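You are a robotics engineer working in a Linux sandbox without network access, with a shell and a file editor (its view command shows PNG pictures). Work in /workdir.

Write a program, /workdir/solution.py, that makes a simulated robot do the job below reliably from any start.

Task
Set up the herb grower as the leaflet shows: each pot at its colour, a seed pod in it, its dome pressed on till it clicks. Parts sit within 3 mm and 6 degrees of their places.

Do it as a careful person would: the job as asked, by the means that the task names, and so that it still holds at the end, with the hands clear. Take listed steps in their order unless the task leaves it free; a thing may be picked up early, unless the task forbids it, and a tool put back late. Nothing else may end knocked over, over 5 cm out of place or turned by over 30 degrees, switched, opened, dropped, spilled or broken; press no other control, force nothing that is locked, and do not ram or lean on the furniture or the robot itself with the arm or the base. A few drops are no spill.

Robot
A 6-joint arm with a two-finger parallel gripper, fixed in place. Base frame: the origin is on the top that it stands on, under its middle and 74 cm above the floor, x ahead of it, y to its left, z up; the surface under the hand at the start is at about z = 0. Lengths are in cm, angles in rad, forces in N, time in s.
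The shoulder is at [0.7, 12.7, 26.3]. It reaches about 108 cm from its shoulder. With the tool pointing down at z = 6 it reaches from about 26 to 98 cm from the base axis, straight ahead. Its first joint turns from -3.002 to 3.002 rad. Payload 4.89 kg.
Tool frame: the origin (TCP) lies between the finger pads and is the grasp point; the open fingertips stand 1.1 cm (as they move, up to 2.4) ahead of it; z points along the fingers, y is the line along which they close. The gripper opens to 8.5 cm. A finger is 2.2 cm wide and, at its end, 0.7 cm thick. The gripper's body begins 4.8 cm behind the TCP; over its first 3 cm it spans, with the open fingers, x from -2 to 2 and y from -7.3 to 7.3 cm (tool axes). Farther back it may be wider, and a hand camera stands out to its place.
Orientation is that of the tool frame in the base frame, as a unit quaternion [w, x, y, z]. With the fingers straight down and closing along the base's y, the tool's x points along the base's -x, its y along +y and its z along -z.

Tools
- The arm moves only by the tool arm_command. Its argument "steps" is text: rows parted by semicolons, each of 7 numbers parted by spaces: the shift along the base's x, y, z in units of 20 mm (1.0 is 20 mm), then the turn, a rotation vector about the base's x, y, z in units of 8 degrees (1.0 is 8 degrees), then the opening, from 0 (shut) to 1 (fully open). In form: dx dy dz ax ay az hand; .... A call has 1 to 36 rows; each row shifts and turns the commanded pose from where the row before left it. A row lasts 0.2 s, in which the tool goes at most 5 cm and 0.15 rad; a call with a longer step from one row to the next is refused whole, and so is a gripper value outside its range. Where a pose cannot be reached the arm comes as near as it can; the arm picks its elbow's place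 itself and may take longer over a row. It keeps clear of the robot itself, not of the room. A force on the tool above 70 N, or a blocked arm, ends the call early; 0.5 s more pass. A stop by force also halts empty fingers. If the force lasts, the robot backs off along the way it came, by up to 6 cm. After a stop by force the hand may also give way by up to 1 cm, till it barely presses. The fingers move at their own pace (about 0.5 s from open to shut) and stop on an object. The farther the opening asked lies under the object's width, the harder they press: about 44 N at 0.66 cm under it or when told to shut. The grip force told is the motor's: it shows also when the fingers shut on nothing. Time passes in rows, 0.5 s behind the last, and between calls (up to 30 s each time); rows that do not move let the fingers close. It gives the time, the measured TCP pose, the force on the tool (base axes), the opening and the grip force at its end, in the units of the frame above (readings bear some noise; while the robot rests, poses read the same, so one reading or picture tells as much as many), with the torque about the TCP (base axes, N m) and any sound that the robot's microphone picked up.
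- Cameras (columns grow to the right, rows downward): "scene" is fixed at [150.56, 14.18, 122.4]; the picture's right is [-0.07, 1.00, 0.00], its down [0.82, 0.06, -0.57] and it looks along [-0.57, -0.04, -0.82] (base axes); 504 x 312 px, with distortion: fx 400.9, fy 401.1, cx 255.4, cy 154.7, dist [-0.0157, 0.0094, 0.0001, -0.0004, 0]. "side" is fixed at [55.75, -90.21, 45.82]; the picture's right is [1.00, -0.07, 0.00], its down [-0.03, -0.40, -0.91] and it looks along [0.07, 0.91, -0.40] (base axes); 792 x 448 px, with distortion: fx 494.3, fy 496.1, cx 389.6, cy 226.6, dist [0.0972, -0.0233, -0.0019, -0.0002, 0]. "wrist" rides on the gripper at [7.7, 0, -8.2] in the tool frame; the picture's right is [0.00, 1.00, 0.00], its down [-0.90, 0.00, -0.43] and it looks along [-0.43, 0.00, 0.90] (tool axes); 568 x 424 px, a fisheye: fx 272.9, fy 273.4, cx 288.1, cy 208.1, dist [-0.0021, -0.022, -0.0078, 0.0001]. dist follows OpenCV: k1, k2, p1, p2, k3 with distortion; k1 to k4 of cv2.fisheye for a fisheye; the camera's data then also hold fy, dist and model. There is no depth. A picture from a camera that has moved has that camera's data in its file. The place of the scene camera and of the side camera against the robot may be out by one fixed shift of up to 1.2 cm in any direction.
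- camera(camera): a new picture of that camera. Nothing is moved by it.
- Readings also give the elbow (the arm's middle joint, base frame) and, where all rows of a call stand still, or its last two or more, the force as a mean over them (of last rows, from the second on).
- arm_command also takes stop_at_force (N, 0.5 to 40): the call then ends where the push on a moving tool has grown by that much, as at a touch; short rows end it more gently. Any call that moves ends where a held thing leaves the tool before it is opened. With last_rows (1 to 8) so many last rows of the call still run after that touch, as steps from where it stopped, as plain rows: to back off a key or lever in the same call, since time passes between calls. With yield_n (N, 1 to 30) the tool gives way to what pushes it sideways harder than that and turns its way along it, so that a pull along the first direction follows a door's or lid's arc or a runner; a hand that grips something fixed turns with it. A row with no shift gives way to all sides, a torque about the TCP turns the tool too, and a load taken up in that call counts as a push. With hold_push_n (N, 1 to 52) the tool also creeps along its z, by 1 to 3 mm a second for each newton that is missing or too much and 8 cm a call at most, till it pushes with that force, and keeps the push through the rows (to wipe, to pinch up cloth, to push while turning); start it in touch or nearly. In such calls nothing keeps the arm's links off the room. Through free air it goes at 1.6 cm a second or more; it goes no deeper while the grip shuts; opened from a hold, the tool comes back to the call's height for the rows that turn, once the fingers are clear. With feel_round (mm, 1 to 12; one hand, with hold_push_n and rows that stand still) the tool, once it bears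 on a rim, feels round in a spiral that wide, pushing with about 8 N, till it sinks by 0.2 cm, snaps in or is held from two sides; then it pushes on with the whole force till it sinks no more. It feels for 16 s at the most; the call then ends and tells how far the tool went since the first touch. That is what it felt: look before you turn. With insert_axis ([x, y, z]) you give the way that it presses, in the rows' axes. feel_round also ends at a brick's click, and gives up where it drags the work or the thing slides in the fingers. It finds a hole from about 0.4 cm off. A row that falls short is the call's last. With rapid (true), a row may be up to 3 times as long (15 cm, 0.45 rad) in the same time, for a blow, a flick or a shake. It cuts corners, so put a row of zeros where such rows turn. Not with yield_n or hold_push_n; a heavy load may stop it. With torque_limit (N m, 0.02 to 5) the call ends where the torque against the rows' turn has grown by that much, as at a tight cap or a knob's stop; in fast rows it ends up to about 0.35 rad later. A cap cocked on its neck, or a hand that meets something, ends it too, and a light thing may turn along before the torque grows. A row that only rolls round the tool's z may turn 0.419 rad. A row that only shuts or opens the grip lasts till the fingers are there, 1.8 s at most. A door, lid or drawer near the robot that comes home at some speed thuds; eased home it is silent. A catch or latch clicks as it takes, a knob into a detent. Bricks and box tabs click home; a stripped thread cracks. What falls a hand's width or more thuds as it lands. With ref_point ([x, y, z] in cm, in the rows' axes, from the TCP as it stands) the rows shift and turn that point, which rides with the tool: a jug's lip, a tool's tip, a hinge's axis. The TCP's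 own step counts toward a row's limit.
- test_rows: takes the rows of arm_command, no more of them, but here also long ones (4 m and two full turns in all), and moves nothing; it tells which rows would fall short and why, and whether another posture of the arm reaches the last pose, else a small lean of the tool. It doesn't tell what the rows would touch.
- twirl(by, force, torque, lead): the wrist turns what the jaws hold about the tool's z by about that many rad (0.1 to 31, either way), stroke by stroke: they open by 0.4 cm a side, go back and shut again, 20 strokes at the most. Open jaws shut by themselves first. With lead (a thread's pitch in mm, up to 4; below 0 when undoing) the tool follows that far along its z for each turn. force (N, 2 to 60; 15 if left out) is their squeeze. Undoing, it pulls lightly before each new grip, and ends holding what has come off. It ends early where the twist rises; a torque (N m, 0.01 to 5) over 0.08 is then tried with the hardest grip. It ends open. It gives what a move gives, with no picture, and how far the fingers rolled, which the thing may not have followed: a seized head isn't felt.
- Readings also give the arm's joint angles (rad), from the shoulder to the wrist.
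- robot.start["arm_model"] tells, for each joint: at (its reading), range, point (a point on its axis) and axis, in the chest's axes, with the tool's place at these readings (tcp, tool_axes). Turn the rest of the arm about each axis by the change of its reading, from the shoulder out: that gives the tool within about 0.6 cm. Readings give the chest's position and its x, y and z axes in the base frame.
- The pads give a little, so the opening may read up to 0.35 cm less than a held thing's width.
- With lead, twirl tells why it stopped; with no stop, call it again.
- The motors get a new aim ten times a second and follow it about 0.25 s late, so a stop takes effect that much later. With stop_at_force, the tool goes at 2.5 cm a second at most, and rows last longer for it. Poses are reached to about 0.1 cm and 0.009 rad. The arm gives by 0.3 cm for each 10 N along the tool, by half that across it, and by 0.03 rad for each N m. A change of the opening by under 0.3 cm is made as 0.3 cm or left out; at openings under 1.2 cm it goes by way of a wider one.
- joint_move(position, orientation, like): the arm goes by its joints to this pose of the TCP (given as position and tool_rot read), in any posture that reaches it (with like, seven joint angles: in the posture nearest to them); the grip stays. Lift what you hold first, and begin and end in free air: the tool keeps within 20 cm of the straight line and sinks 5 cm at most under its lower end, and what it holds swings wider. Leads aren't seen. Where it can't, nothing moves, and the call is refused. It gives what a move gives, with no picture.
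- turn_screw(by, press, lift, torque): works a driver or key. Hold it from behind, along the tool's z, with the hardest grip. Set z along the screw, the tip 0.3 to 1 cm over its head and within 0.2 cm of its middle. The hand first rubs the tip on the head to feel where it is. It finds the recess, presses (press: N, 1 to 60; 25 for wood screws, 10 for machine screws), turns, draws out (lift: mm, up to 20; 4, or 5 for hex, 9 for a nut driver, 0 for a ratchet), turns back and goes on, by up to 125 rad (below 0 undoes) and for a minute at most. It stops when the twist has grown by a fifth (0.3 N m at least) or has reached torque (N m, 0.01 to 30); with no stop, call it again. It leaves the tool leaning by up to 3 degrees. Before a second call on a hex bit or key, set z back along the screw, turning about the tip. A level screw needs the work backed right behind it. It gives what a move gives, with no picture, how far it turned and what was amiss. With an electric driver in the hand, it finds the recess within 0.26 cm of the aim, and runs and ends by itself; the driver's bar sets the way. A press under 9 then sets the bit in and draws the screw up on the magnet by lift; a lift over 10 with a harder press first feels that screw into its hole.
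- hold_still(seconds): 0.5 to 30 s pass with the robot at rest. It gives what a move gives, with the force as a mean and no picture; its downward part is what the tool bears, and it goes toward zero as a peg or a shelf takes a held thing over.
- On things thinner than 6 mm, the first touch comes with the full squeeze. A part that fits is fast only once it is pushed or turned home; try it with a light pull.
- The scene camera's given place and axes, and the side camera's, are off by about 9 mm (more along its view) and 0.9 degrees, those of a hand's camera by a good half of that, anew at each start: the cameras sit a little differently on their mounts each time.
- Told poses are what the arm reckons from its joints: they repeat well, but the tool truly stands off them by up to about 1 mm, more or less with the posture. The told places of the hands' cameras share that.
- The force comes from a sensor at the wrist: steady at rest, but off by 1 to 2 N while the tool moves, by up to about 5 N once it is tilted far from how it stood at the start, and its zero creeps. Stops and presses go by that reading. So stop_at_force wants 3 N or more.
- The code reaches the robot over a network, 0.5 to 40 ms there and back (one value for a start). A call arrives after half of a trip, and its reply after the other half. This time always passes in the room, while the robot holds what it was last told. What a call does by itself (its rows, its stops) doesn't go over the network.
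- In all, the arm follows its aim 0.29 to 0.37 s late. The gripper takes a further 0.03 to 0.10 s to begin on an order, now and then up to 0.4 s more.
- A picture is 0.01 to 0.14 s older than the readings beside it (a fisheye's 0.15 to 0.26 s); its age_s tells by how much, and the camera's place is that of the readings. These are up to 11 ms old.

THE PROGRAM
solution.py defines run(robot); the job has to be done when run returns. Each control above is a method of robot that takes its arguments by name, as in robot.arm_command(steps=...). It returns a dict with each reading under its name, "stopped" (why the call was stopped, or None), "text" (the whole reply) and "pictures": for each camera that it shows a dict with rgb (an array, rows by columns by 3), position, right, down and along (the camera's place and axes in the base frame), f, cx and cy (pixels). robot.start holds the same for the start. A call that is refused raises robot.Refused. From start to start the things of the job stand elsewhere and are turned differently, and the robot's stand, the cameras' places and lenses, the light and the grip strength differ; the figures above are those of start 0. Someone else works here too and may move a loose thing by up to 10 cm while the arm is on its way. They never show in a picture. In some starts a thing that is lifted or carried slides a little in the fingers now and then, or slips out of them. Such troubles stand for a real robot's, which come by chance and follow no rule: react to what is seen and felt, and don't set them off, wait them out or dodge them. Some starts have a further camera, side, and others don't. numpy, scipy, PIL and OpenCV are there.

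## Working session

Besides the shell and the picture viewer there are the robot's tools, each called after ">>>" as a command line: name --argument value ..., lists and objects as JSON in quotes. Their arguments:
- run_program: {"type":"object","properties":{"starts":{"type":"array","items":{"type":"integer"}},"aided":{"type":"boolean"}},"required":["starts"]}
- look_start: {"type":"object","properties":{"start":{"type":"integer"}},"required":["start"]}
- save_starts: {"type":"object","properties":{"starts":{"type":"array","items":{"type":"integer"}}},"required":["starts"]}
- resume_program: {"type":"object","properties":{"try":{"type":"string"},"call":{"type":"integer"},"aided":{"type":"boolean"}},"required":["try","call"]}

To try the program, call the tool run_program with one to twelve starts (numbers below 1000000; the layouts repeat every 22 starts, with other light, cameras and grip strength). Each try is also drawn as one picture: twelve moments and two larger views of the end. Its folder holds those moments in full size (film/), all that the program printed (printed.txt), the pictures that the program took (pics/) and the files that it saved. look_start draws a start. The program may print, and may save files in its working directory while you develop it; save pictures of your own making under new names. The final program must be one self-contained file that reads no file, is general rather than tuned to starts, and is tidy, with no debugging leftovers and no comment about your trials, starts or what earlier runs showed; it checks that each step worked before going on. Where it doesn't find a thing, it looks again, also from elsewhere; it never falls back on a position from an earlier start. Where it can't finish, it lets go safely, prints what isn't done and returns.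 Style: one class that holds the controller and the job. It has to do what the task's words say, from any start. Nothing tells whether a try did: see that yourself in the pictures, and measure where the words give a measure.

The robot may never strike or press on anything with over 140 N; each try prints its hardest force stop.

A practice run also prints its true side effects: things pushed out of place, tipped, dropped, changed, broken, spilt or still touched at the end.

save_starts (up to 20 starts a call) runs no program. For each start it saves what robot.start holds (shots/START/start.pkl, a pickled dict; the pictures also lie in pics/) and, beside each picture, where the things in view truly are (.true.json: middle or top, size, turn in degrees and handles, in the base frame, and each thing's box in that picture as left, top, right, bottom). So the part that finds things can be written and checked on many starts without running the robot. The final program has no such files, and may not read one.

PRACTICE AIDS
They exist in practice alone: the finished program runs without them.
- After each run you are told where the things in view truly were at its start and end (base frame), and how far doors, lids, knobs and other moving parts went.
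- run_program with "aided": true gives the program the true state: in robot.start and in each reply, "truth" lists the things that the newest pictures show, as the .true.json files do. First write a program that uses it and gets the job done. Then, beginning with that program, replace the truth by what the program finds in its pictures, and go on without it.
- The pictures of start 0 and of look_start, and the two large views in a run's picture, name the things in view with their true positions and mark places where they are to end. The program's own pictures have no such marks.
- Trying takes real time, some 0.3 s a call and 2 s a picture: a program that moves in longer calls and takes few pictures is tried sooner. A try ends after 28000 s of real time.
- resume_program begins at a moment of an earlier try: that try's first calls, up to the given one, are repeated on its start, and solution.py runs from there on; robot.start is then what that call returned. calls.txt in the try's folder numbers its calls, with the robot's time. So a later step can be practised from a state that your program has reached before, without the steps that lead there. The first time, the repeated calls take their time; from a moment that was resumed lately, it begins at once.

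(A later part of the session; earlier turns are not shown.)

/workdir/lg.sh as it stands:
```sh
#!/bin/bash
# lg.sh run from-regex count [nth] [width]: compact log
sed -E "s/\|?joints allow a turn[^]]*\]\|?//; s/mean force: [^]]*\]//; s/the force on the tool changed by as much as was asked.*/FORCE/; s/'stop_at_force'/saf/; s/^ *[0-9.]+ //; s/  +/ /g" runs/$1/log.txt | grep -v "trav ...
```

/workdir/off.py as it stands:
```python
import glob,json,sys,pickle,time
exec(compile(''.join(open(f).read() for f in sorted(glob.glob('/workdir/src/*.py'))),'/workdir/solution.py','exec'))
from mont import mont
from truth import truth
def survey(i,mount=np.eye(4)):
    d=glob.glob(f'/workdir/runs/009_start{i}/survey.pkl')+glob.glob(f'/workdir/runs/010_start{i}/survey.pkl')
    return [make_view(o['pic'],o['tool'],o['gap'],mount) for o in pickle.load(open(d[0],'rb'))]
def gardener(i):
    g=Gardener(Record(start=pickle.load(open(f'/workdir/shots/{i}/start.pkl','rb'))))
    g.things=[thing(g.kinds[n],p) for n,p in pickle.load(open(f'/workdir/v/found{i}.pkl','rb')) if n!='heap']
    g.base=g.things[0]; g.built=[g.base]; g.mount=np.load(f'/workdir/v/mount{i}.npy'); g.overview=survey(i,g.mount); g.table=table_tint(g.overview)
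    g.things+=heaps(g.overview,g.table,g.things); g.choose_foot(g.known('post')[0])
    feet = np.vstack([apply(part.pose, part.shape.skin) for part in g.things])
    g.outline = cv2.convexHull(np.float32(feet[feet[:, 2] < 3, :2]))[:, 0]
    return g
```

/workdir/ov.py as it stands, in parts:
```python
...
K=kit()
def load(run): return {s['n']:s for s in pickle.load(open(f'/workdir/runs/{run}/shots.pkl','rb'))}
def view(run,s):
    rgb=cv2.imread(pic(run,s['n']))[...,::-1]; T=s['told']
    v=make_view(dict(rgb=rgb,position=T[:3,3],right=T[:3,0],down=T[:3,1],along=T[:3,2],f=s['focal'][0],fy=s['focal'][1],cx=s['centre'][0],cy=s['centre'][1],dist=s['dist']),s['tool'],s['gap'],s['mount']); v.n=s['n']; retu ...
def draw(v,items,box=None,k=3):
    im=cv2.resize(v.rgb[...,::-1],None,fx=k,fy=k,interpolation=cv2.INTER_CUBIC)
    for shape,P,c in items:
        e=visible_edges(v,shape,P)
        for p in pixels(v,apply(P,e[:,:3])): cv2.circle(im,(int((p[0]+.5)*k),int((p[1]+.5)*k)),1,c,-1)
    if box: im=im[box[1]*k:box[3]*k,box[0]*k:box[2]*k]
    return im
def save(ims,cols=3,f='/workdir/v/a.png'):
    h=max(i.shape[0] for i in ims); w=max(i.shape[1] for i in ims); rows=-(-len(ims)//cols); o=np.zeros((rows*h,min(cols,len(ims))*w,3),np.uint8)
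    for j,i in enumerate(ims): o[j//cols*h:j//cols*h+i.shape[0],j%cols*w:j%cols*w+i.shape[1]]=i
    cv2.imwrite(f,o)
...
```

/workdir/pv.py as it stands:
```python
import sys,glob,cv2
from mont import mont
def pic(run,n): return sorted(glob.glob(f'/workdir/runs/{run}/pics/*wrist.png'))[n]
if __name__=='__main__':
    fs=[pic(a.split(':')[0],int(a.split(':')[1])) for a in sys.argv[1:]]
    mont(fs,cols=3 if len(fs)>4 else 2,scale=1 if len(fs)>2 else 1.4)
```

```bash
cd /workdir && for s in 2 7 19 0; do echo == $s; grep "note height\|>> lose\|>> search\|heard\|>> find_base\|>> lay\|travel.*False\|take -> False" runs/014_start$s/log.txt | sed -E 's/.*note height/h/; s/ \[0.00 0.00 0.00\]//; s/.*heard: ([a-z]*).*/\1/; s/^ *[0-9.]+ //; s/<[^>]*>//g; s/  +/ /g' | tr '\n' ';' | cut -c1-700; echo; done; ./lg.sh 014_start2 'install dome' 42 2
```

```text
== 2
h 0.04;h -0.01;h -0.07;h -0.35;h -0.54;h -0.07;h 1.27;h 1.38;h 1.30;h 1.32;h 0.14;snap;h 1.59;h 1.25;h 1.30;h 1.31 [0.06 0.00 0.00];h 1.33 [-0.06 0.05 0.00];h 1.44 [0.01 -0.09 0.00];h 1.78 [0.07 0.09 0.00];h 1.54 [-0.12 -0.02 0.00];h 2.29 [0.11 -0.07 0.00];c391 >> find_base;c401 >> lay_down ();c401 >> find_base;c411 >> lay_down ();c411 >> find_base;c421 >> lay_down ();c421 >> find_base;c430 travel -> False ;c431 >> lay_down ();c431 travel -> False ;c431 >> find_base;c441 >> lay_down ();c441 >> find_base;c451 >> lay_down ();c451 >> find_base;c452 >> lay_down ();c452 >> find_base;c453 >> lay_down ();

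== 7
h 0.06;h 4.59;h 4.94;h -0.07;h -0.09;h -0.05;h -0.11;h -0.11;h 1.34;h 1.29;h 1.32;h 1.22;h 0.22;snap;h 0.04;snap;h 0.09;snap;h 0.88;h 2.28;c419 >> find_base;c429 >> lay_down ();c429 >> find_base;c439 >> lay_down ();c439 >> find_base;c452 >> lay_down ();c455 >> find_base;c469 >> lay_down (R);c472 >> find_base;c485 >> lay_down (R);c495 >> lose dome;c495 >> search dome [70.35 -8.80 1.12];c504 take -> False ;c517 >> find_base;c527 >> lay_down ();c527 >> find_base;c537 >> lay_down ();

== 19
h 0.07;h 0.04;c97 >> lose green pot;c97 >> search green pot [47.63 -15.17 3.38];c106 take -> False ;h -0.12;h -0.12;h -0.45;h -0.14;h 1.33;h 1.38;h 1.31;c288 >> lay_down (R,R,R,R,..9);h 2.21;h 1.43;h 1.62;h 1.28;h 1.23 [0.06 0.00 0.00];h 1.58 [-0.06 0.05 0.00];h -0.59 [0.01 -0.09 0.00];snap;h 0.41;snap;h 1.23;c443 >> find_base;c453 >> lay_down ();c453 >> find_base;c463 >> lay_down ();c463 >> find_base;c473 >> lay_down ();c473 >> find_base;c483 >> lay_down ();c483 >> find_base;c493 >> lay_down (R);c509 >> find_base;c519 >> lay_down ();c519 >> find_base;c520 >> lay_down ();c520 >> find_base;c521 >> lay_down ();

== 0
h 0.02;h 0.09;h -0.12;h 3.27;h 3.27;h -0.43;h -0.48;h -0.08;h 1.24;h 1.34;h 1.32;h 1.36;h 0.14;snap;h 0.23;snap;h 1.53;h -0.58;snap;h -0.46;c429 >> lose dome;c429 >> search dome [61.50 12.66 9.84];c531 >> search dome;

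c316 >> install dome purple pot<46.21 -1.50 3.45 tilt0.0 yaw45.0> (0,0,3.90)
c316 >> take plan(dome<34.21 -38.39 0.60 tilt3.8 yaw0.0> c-0.07 lean0 <34.24 -38.18 3.67 tilt176.2 yaw90.1>)
c317 . 12 [34.24 -37.71 10.65] F [0.60 0.10 0.10] gap 6.31 0.10 
c319 track dome<34.20 -38.25 0.60 tilt3.1 yaw-0.0> (pic69) -> True TRUE[41.8, -44.9, 2.5] y98.0 t0 err[-7.54 6.71 -0.32]
c320 . 9 {saf: 5} [34.35 -37.96 6.66] F [-0.10 0.50 -0.20] gap 6.31 0.00 
c322 track dome<34.29 -37.98 0.97 tilt0.9 yaw0.0> (pic69,pic70) -> True TRUE[41.8, -44.9, 2.5] y98.0 t0 err[-7.48 6.92 0.05]
c323 . 12 {saf: 5} [34.40 -37.91 4.02] F [0.30 -0.10 0.10] gap 6.31 0.10 
c324 . 2 [34.40 -37.90 4.05] F [0.30 0.00 1.00] gap 4.56 20.90 
c325 . 4 [34.38 -37.91 7.06] F [0.40 0.50 -0.20] gap 4.56 20.70 
c326 . 15 [46.17 -1.45 16.70] F [0.30 -0.40 -0.40] gap 4.56 21.10 
c328 track_held pic71 -> None TRUE[41.8, -5.7, 9.0] y-120.0 t0 err[4.18 4.27 6.24] in_hand<-0.21 0.02 2.99 tilt164.7 yaw180.0>
c328 track_seat pic71 dome -> <46.16 -1.48 7.35 tilt0.0 yaw44.9> 
c329 . 6 [46.74 -1.72 14.59] F [0.40 1.10 -0.10] gap 4.56 20.50 
c330 . 6 {saf: 4} [46.73 -1.61 12.39] F [0.20 1.20 -0.20] gap 4.56 21.00 
c332 track_held pic72 -> None TRUE[41.8, -5.7, 9.0] y-120.0 t0 err[4.18 4.29 0.97] in_hand<-0.72 0.02 3.89 tilt148.1 yaw-180.0>
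c332 track_seat pic72 dome -> <46.23 -1.49 7.35 tilt0.0 yaw44.9> 
c333 . 12 [47.63 -1.90 12.85] F [-0.20 1.20 -0.10] gap 4.56 21.30 
c334 . 4 [47.62 -1.83 12.89] F [0.80 1.20 -0.60] gap 4.56 21.30 
c335 . 4 [47.63 -1.90 12.94] F [0.00 1.50 -0.70] gap 4.56 21.40 
c336 . 12 {saf: 4} [47.65 -1.91 12.62] F [0.10 1.30 -0.80] gap 4.56 20.90 stopped in row 5: FORCE
c336 note height 1.59 [0.00 0.00 0.00]
c337 . 2 [47.65 -1.89 13.26] F [0.20 1.20 -1.20] gap 4.56 20.90 
c339 track_held pic73 -> None TRUE[41.8, -5.7, 9.0] y-120.0 t0 err[4.62 4.14 1.86] in_hand<-0.99 0.01 4.06 tilt149.1 yaw180.0>
c339 track_seat pic73 dome -> <46.26 -1.52 7.35 tilt0.0 yaw44.9> 
c340 . 4 [47.41 -1.82 13.24] F [0.60 0.80 -0.40] gap 4.56 20.90 
c341 . 4 [47.52 -1.89 13.24] F [0.10 0.80 -0.30] gap 4.56 21.00 
c342 . 4 [47.40 -1.86 13.21] F [-0.10 1.00 -1.00] gap 4.56 21.20 
c343 . 12 {saf: 4} [47.42 -1.83 12.59] F [0.10 0.80 0.00] gap 4.56 20.70 stopped in row 7: FORCE
c343 note height 1.25 [0.00 0.00 0.00]
c344 . 2 [47.41 -1.83 13.23] F [0.50 1.00 -1.00] gap 4.56 20.80 
c346 track_held pic74 -> None TRUE[41.8, -5.7, 9.0] y-120.0 t0 err[4.45 4.20 1.85] in_hand<-0.98 0.02 4.01 tilt148.4 yaw-180.0>
c346 track_seat pic74 dome -> <46.26 -1.51 7.35 tilt0.0 yaw44.9> 
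c347 . 4 [47.52 -1.87 13.19] F [-0.10 1.30 -0.70] gap 4.56 20.70 
c348 . 4 [47.44 -1.87 13.10] F [0.20 1.10 -0.10] gap 4.56 21.30 
c349 . 4 [47.47 -1.88 13.19] F [0.20 1.40 -0.40] gap 4.56 21.10 
c350 . 12 {saf: 4} [47.47 -1.88 12.57] F [0.50 1.10 0.70] gap 4.56 20.90 stopped in row 7: FORCE
c350 note height 1.30 [0.00 0.00 0.00]
c351 . 2 [47.51 -1.89 13.21] F [0.20 1.30 -1.10] gap 4.56 21.00 
c353 track_held pic75 -> None TRUE[41.8, -5.7, 9.0] y-120.0 t0 err[4.46 4.16 1.86] in_hand<-0.99 0.03 4.00 tilt148.0 yaw-180.0>
c353 track_seat pic75 dome -> <46.26 -1.51 7.33 tilt0.0 yaw44.9> 
c354 . 4 [47.57 -1.87 13.10] F [0.30 1.10 -0.50] gap 4.56 21.30 
c355 . 12 {saf: 4} [47.55 -1.84 12.55] F [0.10 1.40 -0.90] gap 4.56 21.10 stopped in row 8: FORCE
```

```bash
cd /workdir && cat > ov2.py <<'EOF'
from ov import *
ims=[]
for a in sys.argv[1:]:
    run,n=a.split(':'); S=load(run); s=S[int(n)]; v=view(run,s); nx=S.get(int(n)+1,s)
    items=[]
    if s['held']: items.append((K[s['held'][0]].shape,s['tool']@s['held'][1],(0,255,0)))
    if nx['held']: items.append((K[nx['held'][0]].shape,s['tool']@nx['held'][1],(0,0,255)))
    ims.append(draw(v,items,(195,190,385,370),3))
save(ims)
EOF
grep -n "track_held" runs/014_start2/log.txt | sed -n '21,24p' | cut -c1-170; python3 ov2.py 014_start2:{65,66,71,72} 014_start7:72 014_start0:72
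```

```text
405: 484.3 c297    track_held pic66 -> None TRUE[41.9, -5.8, 15.2] y-120.0 t2 err[0.07 -0.02 -0.03] in_hand<0.04 0.02 2.99 tilt179.2 yaw180.0>
410: 488.6 c301    track_held pic67 -> None TRUE[41.8, -5.7, 11.1] y-120.0 t1 err[0.07 -0.02 -0.07] in_hand<0.08 0.03 2.99 tilt178.7 yaw180.0>
450: 532.8 c328    track_held pic71 -> None TRUE[41.8, -5.7, 9.0] y-120.0 t0 err[4.18 4.27 6.24] in_hand<-0.21 0.02 2.99 tilt164.7 yaw180.0>
455: 537.8 c332    track_held pic72 -> None TRUE[41.8, -5.7, 9.0] y-120.0 t0 err[4.18 4.29 0.97] in_hand<-0.72 0.02 3.89 tilt148.1 yaw-180.0>
```

View /workdir/v/a.png

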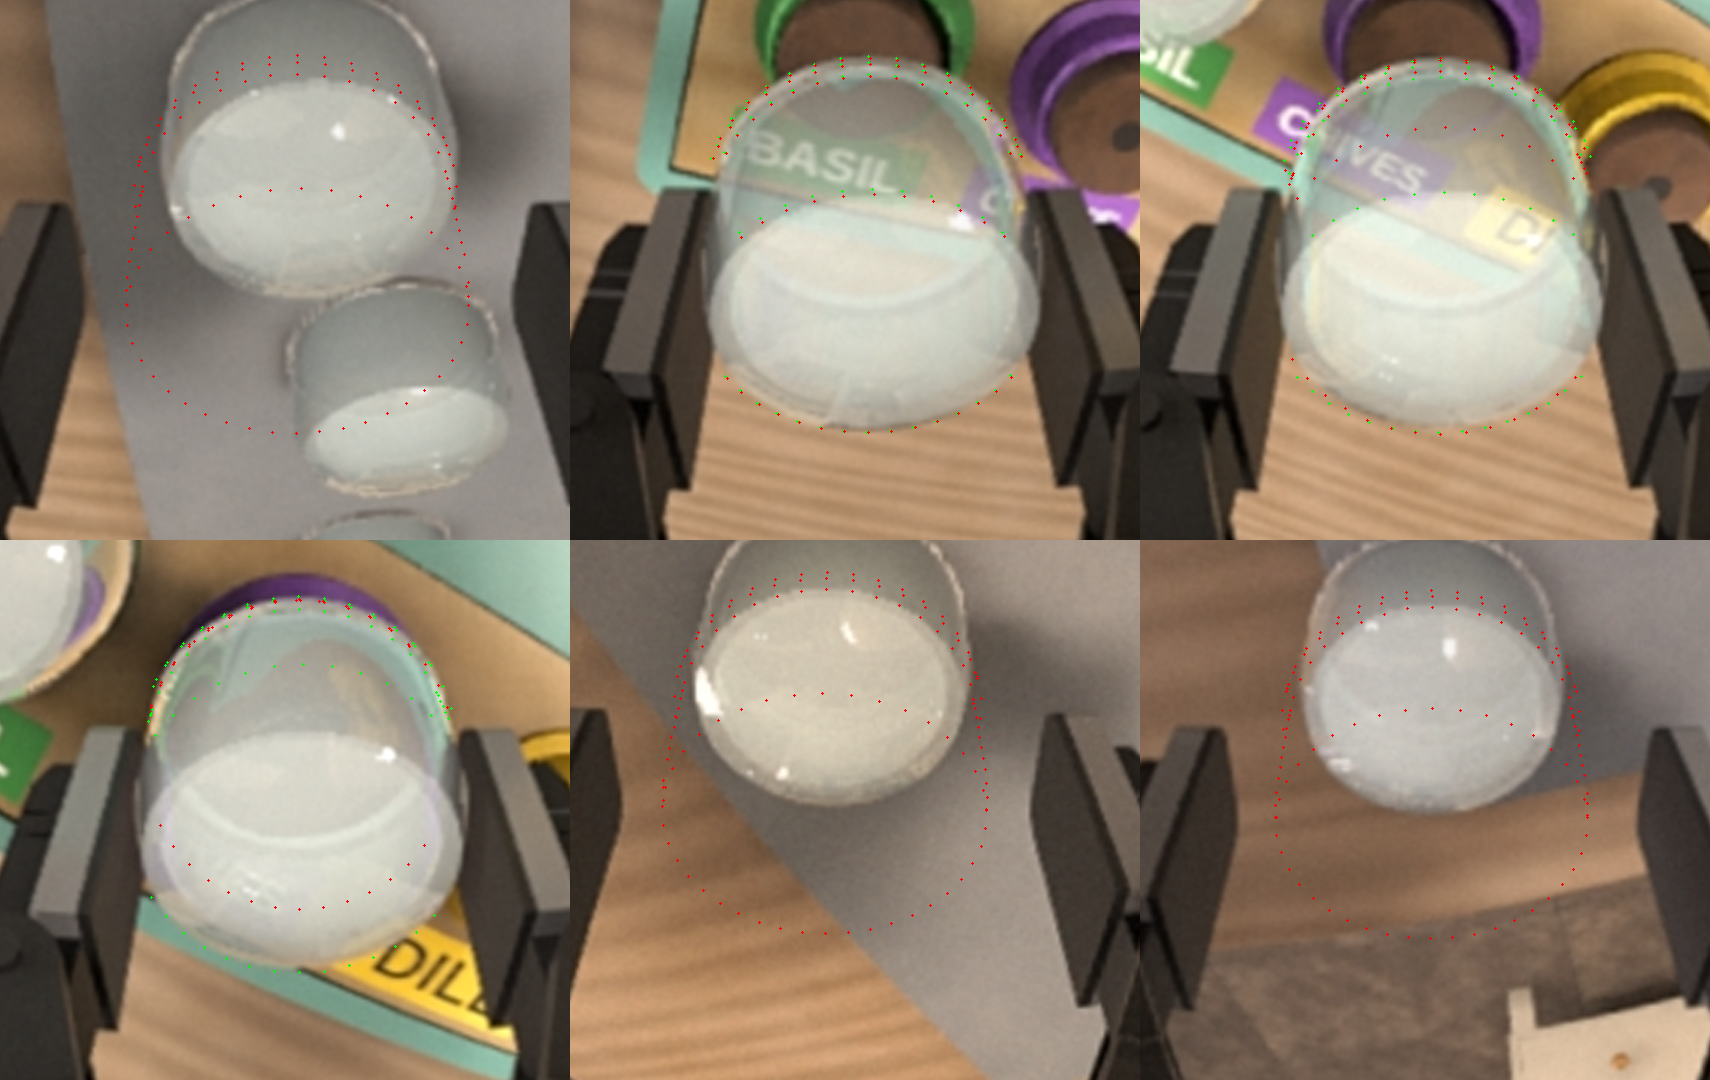

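```bash
cd /workdir && wc -l src/*.py && cat src/a_geometry.py src/b_parts.py
```

```text
  203 src/a_geometry.py
  192 src/b_parts.py
  194 src/c_camera.py
  185 src/d_finding.py
  200 src/e_arm.py
  160 src/f_seeing.py
  297 src/g_job.py
 1431 total
from types import SimpleNamespace as Record

import cv2
import numpy as np
from scipy.optimize import linear_sum_assignment
from scipy.spatial.transform import Rotation

# ---------------------------------------------------------------- geometry (cm, rad)

X, Y, Z = np.eye(3)


def unit(v):
    v = np.asarray(v, float)
    return v / (np.linalg.norm(v, axis=-1, keepdims=True) + 1e-12)


def turn(vector):
    return cv2.Rodrigues(np.asarray(vector, float))[0]


def turn_vector(matrix):
    return Rotation.from_matrix(matrix).as_rotvec()


def pose(position=(0, 0, 0), rotation=None):
    matrix = np.eye(4)
    matrix[:3, 3] = position
    if rotation is not None:
        matrix[:3, :3] = rotation
    return matrix


def inverse(frame):
    return pose(-frame[:3, 3] @ frame[:3, :3], frame[:3, :3].T)


def apply(frame, points):
    return np.asarray(points, float) @ frame[:3, :3].T + frame[:3, 3]


def shifted(frame, offset):
    return pose(frame[:3, 3] + offset, frame[:3, :3])


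def backed(tool, length):
    return shifted(tool, -length * tool[:3, 2])


def swung(frame, pivot, vector):
    """This pose, turned about a point."""
    return pose(pivot, turn(vector)) @ pose(-pivot) @ frame


def axes(z_axis, x_hint):
    """The rotation with this z axis whose x axis lies nearest to the hint."""
    z_axis = unit(z_axis)
    x_axis = unit(x_hint - z_axis * np.dot(x_hint, z_axis))
    return np.column_stack([x_axis, np.cross(z_axis, x_axis), z_axis])


def heading(angle):
    return np.array([np.cos(angle), np.sin(angle), 0.0])


def bearing(vector):
    return np.arctan2(vector[1], vector[0])


def angle_between(a, b):
    return np.arctan2(np.linalg.norm(np.cross(a, b)), np.dot(a, b))


def distance(a, b):
    """Shift and turn between two poses."""
    return np.linalg.norm(a[:3, 3] - b[:3, 3]), np.linalg.norm(turn_vector(a[:3, :3] @ b[:3, :3].T))


def grid(*ranges):
    return np.stack(np.meshgrid(*ranges, indexing="ij"), -1).reshape(-1, len(ranges))


# ---------------------------------------------------------------- shapes

def rectangle(half_x, half_y, x=0.0, y=0.0, radius=0.0):
    corners = np.array([(1, 1), (-1, 1), (-1, -1), (1, -1)], float)
    if not radius:
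        return corners * (half_x, half_y) + (x, y)
    arcs = [corner * (half_x - radius, half_y - radius) + radius * heading((k + part) * np.pi / 2)[:2]
            for k, corner in enumerate(corners) for part in np.linspace(0, 1, 4)]
    return np.array(arcs) + (x, y)


def keyed_rectangle(half_x, half_y, cut, y=0.0):
    corners = rectangle(half_x, half_y, 0, y)
    return np.vstack([corners[0] - (0, cut), corners[0] - (cut, 0), corners[1:]])


def circle(radius, x=0.0, y=0.0, count=36):
    angles = np.arange(count) * 2 * np.pi / count
    return np.column_stack([x + radius * np.cos(angles), y + radius * np.sin(angles)])


def plane_field(outline, holes=(), cell=0.04):
    """Signed distance to a polygon with holes, as a function of two coordinate arrays."""
    low, high = outline.min(0) - 0.5, outline.max(0) + 0.5
    mask = np.zeros(tuple(np.ceil((high - low) / cell).astype(int)[::-1] + 1), np.uint8)
    for polygon, value in [(outline, 1)] + [(hole, 0) for hole in holes]:
        cv2.fillPoly(mask, [np.round((polygon - low) / cell * 16).astype(np.int32)], value, shift=4)
    table = cell * (cv2.distanceTransform(1 - mask, cv2.DIST_L2, 5)
                    - np.maximum(cv2.distanceTransform(mask, cv2.DIST_L2, 5) - 1, 0))

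    def field(u, v):
        near_u, near_v = np.clip(u, low[0], high[0]), np.clip(v, low[1], high[1])
        rows, columns = ((near_v - low[1]) / cell + 0.5).astype(int), ((near_u - low[0]) / cell + 0.5).astype(int)
        return table[rows, columns] + np.hypot(u - near_u, v - near_v)
    return field


def prism(outline, bottom, top, holes=(), cell=0.04):
    flat = plane_field(outline, holes, cell)

    def field(points):
        across = flat(points[..., 0], points[..., 1])
        along = np.abs(points[..., 2] - (bottom + top) / 2) - (top - bottom) / 2
        return np.minimum(np.maximum(across, along), 0) + np.hypot(np.maximum(across, 0), np.maximum(along, 0))
    return field


def line(start, end, step=0.4):
    """Samples of a straight edge: rows of point and tangent."""
    start, end = np.asarray(start, float), np.asarray(end, float)
    count = max(1, int(round(np.linalg.norm(end - start) / step)))
    points = start + np.outer((np.arange(count) + 0.5) / count, end - start)
    return np.hstack([points, np.tile(unit(end - start), (count, 1))])


def loop(outline, z, step=0.4):
    return np.vstack([line((*a, z), (*b, z), step) for a, b in zip(outline, np.roll(outline, -1, 0))])


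def uprights(outline, bottom, top, step=0.4):
    return np.vstack([line((*corner, bottom), (*corner, top), step) for corner in outline])


def block_edges(outline, bottom, top, step=0.4):
    return [loop(outline, bottom, step), loop(outline, top, step), uprights(outline, bottom, top, step)]


def solid(fields, edges, **more):
    """A shape made of prisms, with the edges that it shows."""
    edges = np.vstack(edges)
    return Record(field=lambda points: np.minimum.reduce([field(points) for field in fields]),
                  edges=lambda eye: edges, skin=edges[::3, :3], round=False,
                  reach=np.linalg.norm(edges[:, :3], axis=1).max(), **more)


def lathed(profile, marks=(), count=40, **more):
    """A shape turned about z from a profile of (radius, height); marks are rings painted on it."""
    profile = np.array(profile, float)
    flat = plane_field(np.vstack([profile, profile[::-1] * (-1, 1)]), cell=0.02)
    along = unit(np.diff(profile, axis=0))
    normals = np.column_stack([along[:, 1], -along[:, 0]])
    sharp = np.sum(along[1:] * along[:-1], axis=1) < 0.8
    spokes = np.column_stack([circle(1, count=count), np.zeros(count)])
    tangents = np.cross(Z, spokes)

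    def ring(radius, height):
        return np.hstack([spokes * radius + Z * height, tangents])

    def edges(eye):
        facing = (normals[:, :1] * (spokes @ eye - profile[:-1, :1]) + normals[:, 1:] * (eye[2] - profile[:-1, 1:])) > 0
        found = [ring(*mark)[::2] for mark in marks]
        for k, joint in enumerate(profile[1:-1]):
            found.append(ring(*joint)[(facing[k] | facing[k + 1]) if sharp[k] else (facing[k] != facing[k + 1])])
        for (r0, z0), (r1, z1), normal in zip(profile[:-1], profile[1:], normals):
            if normal[0] > 0.05:
                cosine = (r0 - normal[1] / normal[0] * (eye[2] - z0)) / (np.hypot(*eye[:2]) + 1e-9)
                for side in (-1, 1) if abs(cosine) < 1 else ():
                    spoke = heading(bearing(eye) + side * np.arccos(cosine))
                    found.append(line(spoke * r0 + Z * z0, spoke * r1 + Z * z1, 0.25))
        return np.vstack(found)

    skin = np.vstack([ring(*joint)[::3, :3] for joint in profile[1:-1]])
    return Record(field=lambda points: flat(np.hypot(points[..., 0], points[..., 1]), points[..., 2]),
                  edges=edges, skin=skin, round=True, reach=np.linalg.norm(skin, axis=1).max(), **more)


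def excerpt(shape, point, radius):
    """A shape with only those of its edges that lie near a point."""
    def edges(eye):
        every = shape.edges(eye)
        return every[np.linalg.norm(every[:, :3] - point, axis=1) < radius]
    return Record(**{**vars(shape), "edges": edges})


def centre_of(shape, frame):
    return apply(frame, (shape.skin.min(0) + shape.skin.max(0)) / 2)


def lowest(shape, frame):
    return apply(frame, shape.skin)[:, 2].min()



# ---------------------------------------------------------------- the hand

FULL_GAP = 8.5


def fingertip(gap):
    """How far the fingertips stand ahead of the TCP at this opening."""
    return np.sqrt(5.7 ** 2 - (gap / 2 - 0.5) ** 2) - 3.25


def hand_balls(gap):
    """Balls (centre, radius) that cover the hand and its camera, in the tool's axes."""
    half, tip = gap / 2, fingertip(gap)
    finger = [(x, half + 0.35, tip - back, 0.35) for x in (-0.8, 0, 0.8) for back in (0.3, 1, 1.8, 2.6, 3.4)]
    finger += [(x, half + 0.85, tip - back, 0.5) for x in (-0.35, 0.35) for back in (1.3, 2.2, 3.1)]
    finger += [(x, half + out, tip - back, 1.1) for x in (-0.8, 0.8) for out, back in ((1.2, 4.7), (2.1, 5.6))]
    finger += [(x, y, -6.3, 1.4) for x in (-0.6, 0.6) for y in (1, 2.8, 4.2 + 0.2 * gap)]
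    body = [(0, 0, -11, 3.9), (0, 0, -14.5, 3.9), (0, 0, -19, 4.3), (0, 0, -24, 5.5), (-4.3, 0, -9, 1.8)]
    camera = [(8.5, -1.5, -10, 2.6), (8.5, 1.5, -10, 2.6), (5, 0, -12, 2.2)]
    return np.vstack([finger, np.array(finger) * (1, -1, 1, 1), body, camera])


def stand_shape():
    """The plate and the column that the arm is mounted on."""
    plate = rectangle(25, 17, -10, -4)
    return solid([prism(plate, 0, 10.6, cell=0.2), prism(circle(8.5, 6), 0, 34, cell=0.2)], block_edges(plate, 0, 10.6, 2))


# ---------------------------------------------------------------- the kit and what else stands on the table

DECK_HOLES = [(-10.5 + 6 * k, 0.8) for k in range(4)]
GAUGE_HOLE = (12.2, -0.8)
LABEL_ROW = -2.9
SOCKET, SOCKET_DEPTH = (0.0, 4.6), 3.5
LAMP_CAP, CAP_DEPTH = (0.0, 3.1), 3.0
POST_LENGTH, DOME_HEIGHT = 20.0, 3.4
MAT_TOP = 0.8


def base_shape():
    wall, socket = rectangle(15, 6.5, radius=0.8), rectangle(0.83, 0.83, *SOCKET)
    recess, tank = keyed_rectangle(14.2, 4.2, 1.6, -1.5), rectangle(13.7, 3.7, 0, -1.5)
    return solid([prism(wall, 0, 1), prism(wall, 0, 6.2, [tank, socket]), prism(wall, 0, 7, [recess, socket])],
                 [loop(wall, 7), loop(wall, 0), loop(recess, 7), loop(recess, 6.2), loop(tank, 6.2), loop(tank, 1),
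                  loop(socket, 7, 0.2)])


def deck_shape():
    board = keyed_rectangle(14.1, 4.1, 1.55)
    holes = [circle(2.0, *centre) for centre in DECK_HOLES] + [circle(0.75, *GAUGE_HOLE, count=16)]
    labels = [rectangle(2.4, 0.9, x, LABEL_ROW) for x, _ in DECK_HOLES]
    return solid([prism(board, 0, 0.8, holes)], [loop(board, 0)] + [loop(part, 0.8) for part in [board] + holes + labels])


def lamp_shape():
    bar, cap = rectangle(12.47, 2.17, 0, -2.2, 0.4), rectangle(1.38, 1.38, *LAMP_CAP)
    neck = [line((side * 1.05, 0, 1.4), (side * 1.05, 1.6, 1.4)) for side in (-1, 1)]
    return solid([prism(bar, 0.25, 1.2), prism(bar * (0.98, 0.9) - (0, 0.22), 0, 1.4), prism(cap, 0, 3.6),
                  prism(rectangle(1.05, 2, 0, 1), 0.1, 1.4)],
                 [loop(bar, 1.2), loop(bar, 0.25)] + block_edges(cap, 0, 3.6, 0.2) + neck)


def post_shape():
    section = rectangle(0.8, 0.8)
    return solid([prism(section, 0, POST_LENGTH)],
                 [loop(section, 0, 0.15), loop(section, POST_LENGTH, 0.15), uprights(section, 0, POST_LENGTH)])


def leaflet_shape():
    wedge = prism(np.array([(0, 0), (18.7, 0), (14.5, 27), (0, 0.5)]), -21, 21, cell=0.1)
    corners = np.array([(-21, 0, 0.5), (21, 0, 0.5), (21, 14.5, 27), (-21, 14.5, 27)])
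    panel = [line(a, b, 0.8) for a, b in zip(corners, np.roll(corners, -1, 0))]
    return solid([lambda points: wedge(points[..., [1, 2, 0]])],
                 panel + [line((x, 0, 0.3), (x, 18.7, 0.3), 0.8) for x in (-21, 21)])


def resting(shape, tilt, level, period=2 * np.pi, floors=(0.4,)):
    """A way to lie on the table: it is looked for by its edges at this level above any of the floors."""
    rotation = turn(Y * np.radians(tilt))
    frame = pose(-Z * (shape.skin @ rotation[2]).min(), rotation)
    return Record(shape=shape, pose=frame, level=level, period=period, floors=floors)


def grip(height, lean, width, slack, squeeze, bite=0.0, corner=0.0, at=(0, 0), turned=0.0, drop=0.0, rolls=(0,),
         cost=0.0):
    """A way to hold a thing, from its top and leaning by so many degrees about the line of closing.

    The point at this height lies bite behind the fingertips, and corner tells how far towards the pads' lower corner.
    The thing is let go drop above its seat. The closing fingers may roll it by any of rolls."""
    lean = np.radians(lean)
    rotation = turn(Z * turned) @ turn(Y * lean) @ np.diag([-1.0, 1, -1])
    pad = (-1.1 * corner * np.sign(lean), 0, fingertip(width) - bite)
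    rise = 0 if bite else 1.1 * (1 - corner) * abs(np.sin(lean))
    return Record(pose=pose((*at, height + rise) - rotation @ pad, rotation), width=width, shut=width - squeeze,
                  opening=min(width + slack, FULL_GAP), drop=drop, rolls=rolls, cost=cost, lean=lean)


def spins(count):
    return [pose(rotation=turn(Z * 2 * np.pi * k / count)) for k in range(count)]


def both_ways(*leans):
    return sorted({side * lean for lean in leans for side in (-1, 1)})


def kind(name, shape, tint, tolerance, rests, count=1, depth=0.0, grips=(), moving_grips=(), margin=0.0, twins=1):
    """A kind of thing on the table.

    Tint is its colour against the table's: logarithms of red and blue over green, and of the brightness. Depth is how
    far it goes in from the rim of its seat. Moving grips serve only to lay it down elsewhere. It looks the same in so
    many twin poses about its z."""
    return Record(name=name, shape=shape, tint=np.array(tint), tolerance=np.array(tolerance), rests=rests, count=count,
                  depth=depth, grips=list(grips), moving_grips=list(moving_grips), margin=margin,
                  twins=spins(24 if shape.round else twins))


def pot_kind(colour, tint):
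    shape = lathed([(0, 0), (1.517, 0), (1.965, 3.58), (2.45, 3.58), (2.45, 3.86), (2.03, 3.86), (2.03, 5.2), (0, 5.2)],
                   marks=[(1.78, 5.2)])
    grips = [grip(4.0, lean, 4.06, 2.0, 0.35, corner=min(1, abs(lean) / 35)) for lean in both_ways(0, 15, 30, 40, 50)]
    moving = [grip(1.8, lean, 3.7, 2.0, 0.4, bite=0.4) for lean in both_ways(75, 100, 125, 140)]
    return kind(colour + " pot", shape, tint, (0.2, 0.25, 0.9),
                [resting(shape, 0, 4.8, 0), resting(shape, 75.4, 2.2), resting(shape, 180, 5.2, 0)], 1, 3.58, grips, moving)


def pod_kind():
    shape = lathed([(0, 0), (1.165, 0), (1.66, 5.4), (0, 5.4)], marks=[(0.37, 5.4)])
    grips = [grip(3.9, lean, 3.25, 2.0, 0.35, corner=min(1, abs(lean) / 35), drop=1.3) for lean in both_ways(0, 15, 30)]
    grips += [grip(3.0, lean, 3.25, 2.0, 0.35, corner=0.1, drop=2.2, cost=0.5) for lean in both_ways(45, 55)]
    moving = [grip(3.0, lean, 3.05, 2.0, 0.35, bite=0.5 - abs(np.cos(np.radians(lean)))) for lean in both_ways(70, 90, 110, 135)]
    return kind("pod", shape, (0.1, -0.04, -0.5), (0.04, 0.08, 0.4),
                [resting(shape, 0, 5.4, 0), resting(shape, 84.8, 1.5), resting(shape, 180, 5.4, 0)], 4, 4.8, grips, moving)


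def dome_kind():
    shape = lathed([(0, 0), (2.43, 0), (2.43, 0.2), (2.3, 0.3), (2.22, 2.25), (2.14, 2.77), (1.2, 3.16), (0, 3.4)])
    grips = [grip(0.9, lean, 4.52, 1.8, 0.35, corner=min(1, abs(lean) / 35)) for lean in both_ways(0, 15, 30)]
    return kind("dome", shape, (-0.19, 0.16, 0.32), (0.035, 0.06, 0.17), [resting(shape, 0, 1.2, 0)], 4, 1.3, grips)


def gauge_kind():
    head = [(0.7, 4.95), (1.1, 4.95), (1.1, 5.47), (0.7, 5.47), (0.7, 9.2), (0, 9.2)]
    shape = lathed([(0, 0), (0.7, 0)] + head, count=24)
    in_cup = lathed([(0, 0), (1.27, 0), (1.27, 1.9), (0.7, 1.9)] + head, count=24)
    grips = [grip(6.2, lean, 1.4, 2.6, 0.35, corner=min(0.7, abs(lean) / 50)) for lean in both_ways(0, 15, 30, 40, 50)]
    moving = [grip(3.3, lean, 1.4, 2.6, 0.35, bite=0.6 - abs(np.cos(np.radians(lean)))) for lean in both_ways(90, 120)]
    return kind("gauge", shape, (-0.11, 0.15, 0.2), (0.1, 0.1, 0.3),
                [resting(in_cup, 0, 5.3, 0, (MAT_TOP,)), resting(shape, 85.4, 1.0)], 1, 4.95, grips, moving)


def deck_kind():
    """The deck is held by the web between two of its holes."""
    shape = deck_shape()
    grips = [grip(height, lean, 2.66, 2.6, 0.8, at=(x, 0.8), turned=side * np.pi / 2,
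                  cost=abs(x + 1.5) / 3 + abs(lean) / 10 + 3 * height)
             for x in (-1.5, 4.5, -7.5) for side in (-1, 1) for lean in both_ways(0, 12, 24) for height in (-0.3, 0.15)]
    return kind("deck", shape, (-0.04, -0.1, 0.2), (0.1, 0.1, 0.25), [resting(shape, 0, 0.8, floors=(1.6, 0.3))], 1, 0.8,
                grips)


def post_kind():
    """The post is fitted with the hand aslant and the camera below, where it sees the foot and the socket."""
    shape = post_shape()
    grips = [grip(10, -45, 1.6, 2.0, 0.9, bite=-0.15), grip(12, -52, 1.6, 2.0, 0.9, bite=-0.1, cost=0.3)]
    moving = [grip(height, lean, 1.6, 2.0, 0.9, bite=0.62 - 1.1 * abs(np.cos(np.radians(lean))),
                   rolls=both_ways(0, 0.15, 0.3, 0.45), cost=abs(height - 10) / 12)
              for height in (1.8, 5.5, 8, 10, 14) for lean in both_ways(55, 90, 110, 120, 135)]
    return kind("post", shape, (-0.12, 0.14, 0.25), (0.08, 0.1, 0.2), [resting(shape, 90, 1.4, np.pi, (1.6, 0.3))], 1,
                SOCKET_DEPTH, grips, moving, twins=4)


def lamp_kind():
    shape = lamp_shape()
    grips = [grip(2.2, lean, 2.76, 2.0, 0.9, bite=1.3, at=LAMP_CAP, turned=side * np.pi / 2)
             for side in (-1, 1) for lean in both_ways(0, 12, 24, 36, 48)]
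    return kind("lamp", shape, (-0.2, 0.2, 0.5), (0.08, 0.1, 0.2), [resting(shape, 0, 1.2, floors=(1.6, 0.3))], 1,
                CAP_DEPTH, grips)


def kit():
    """All that is looked for on the table, the large things first."""
    base, leaflet = base_shape(), leaflet_shape()
    kinds = [kind("base", base, (-0.41, 0.11, 0.1), (0.14, 0.1, 0.6), [resting(base, 0, 7, floors=(0,))]), deck_kind(),
             kind("leaflet", leaflet, (-0.15, 0.15, 0.3), (0.1, 0.1, 0.35), [resting(leaflet, 0, 0.4, floors=(0,))],
                  margin=1.0),
             lamp_kind(), post_kind(), gauge_kind(),
             pot_kind("green", (-0.66, -0.39, -0.5)), pot_kind("purple", (0.28, 0.76, -0.3)),
             pot_kind("yellow", (0.04, -0.62, -0.3)), pot_kind("red", (0.7, 0.04, -0.5)), pod_kind(), dome_kind()]
    return {item.name: item for item in kinds}
```

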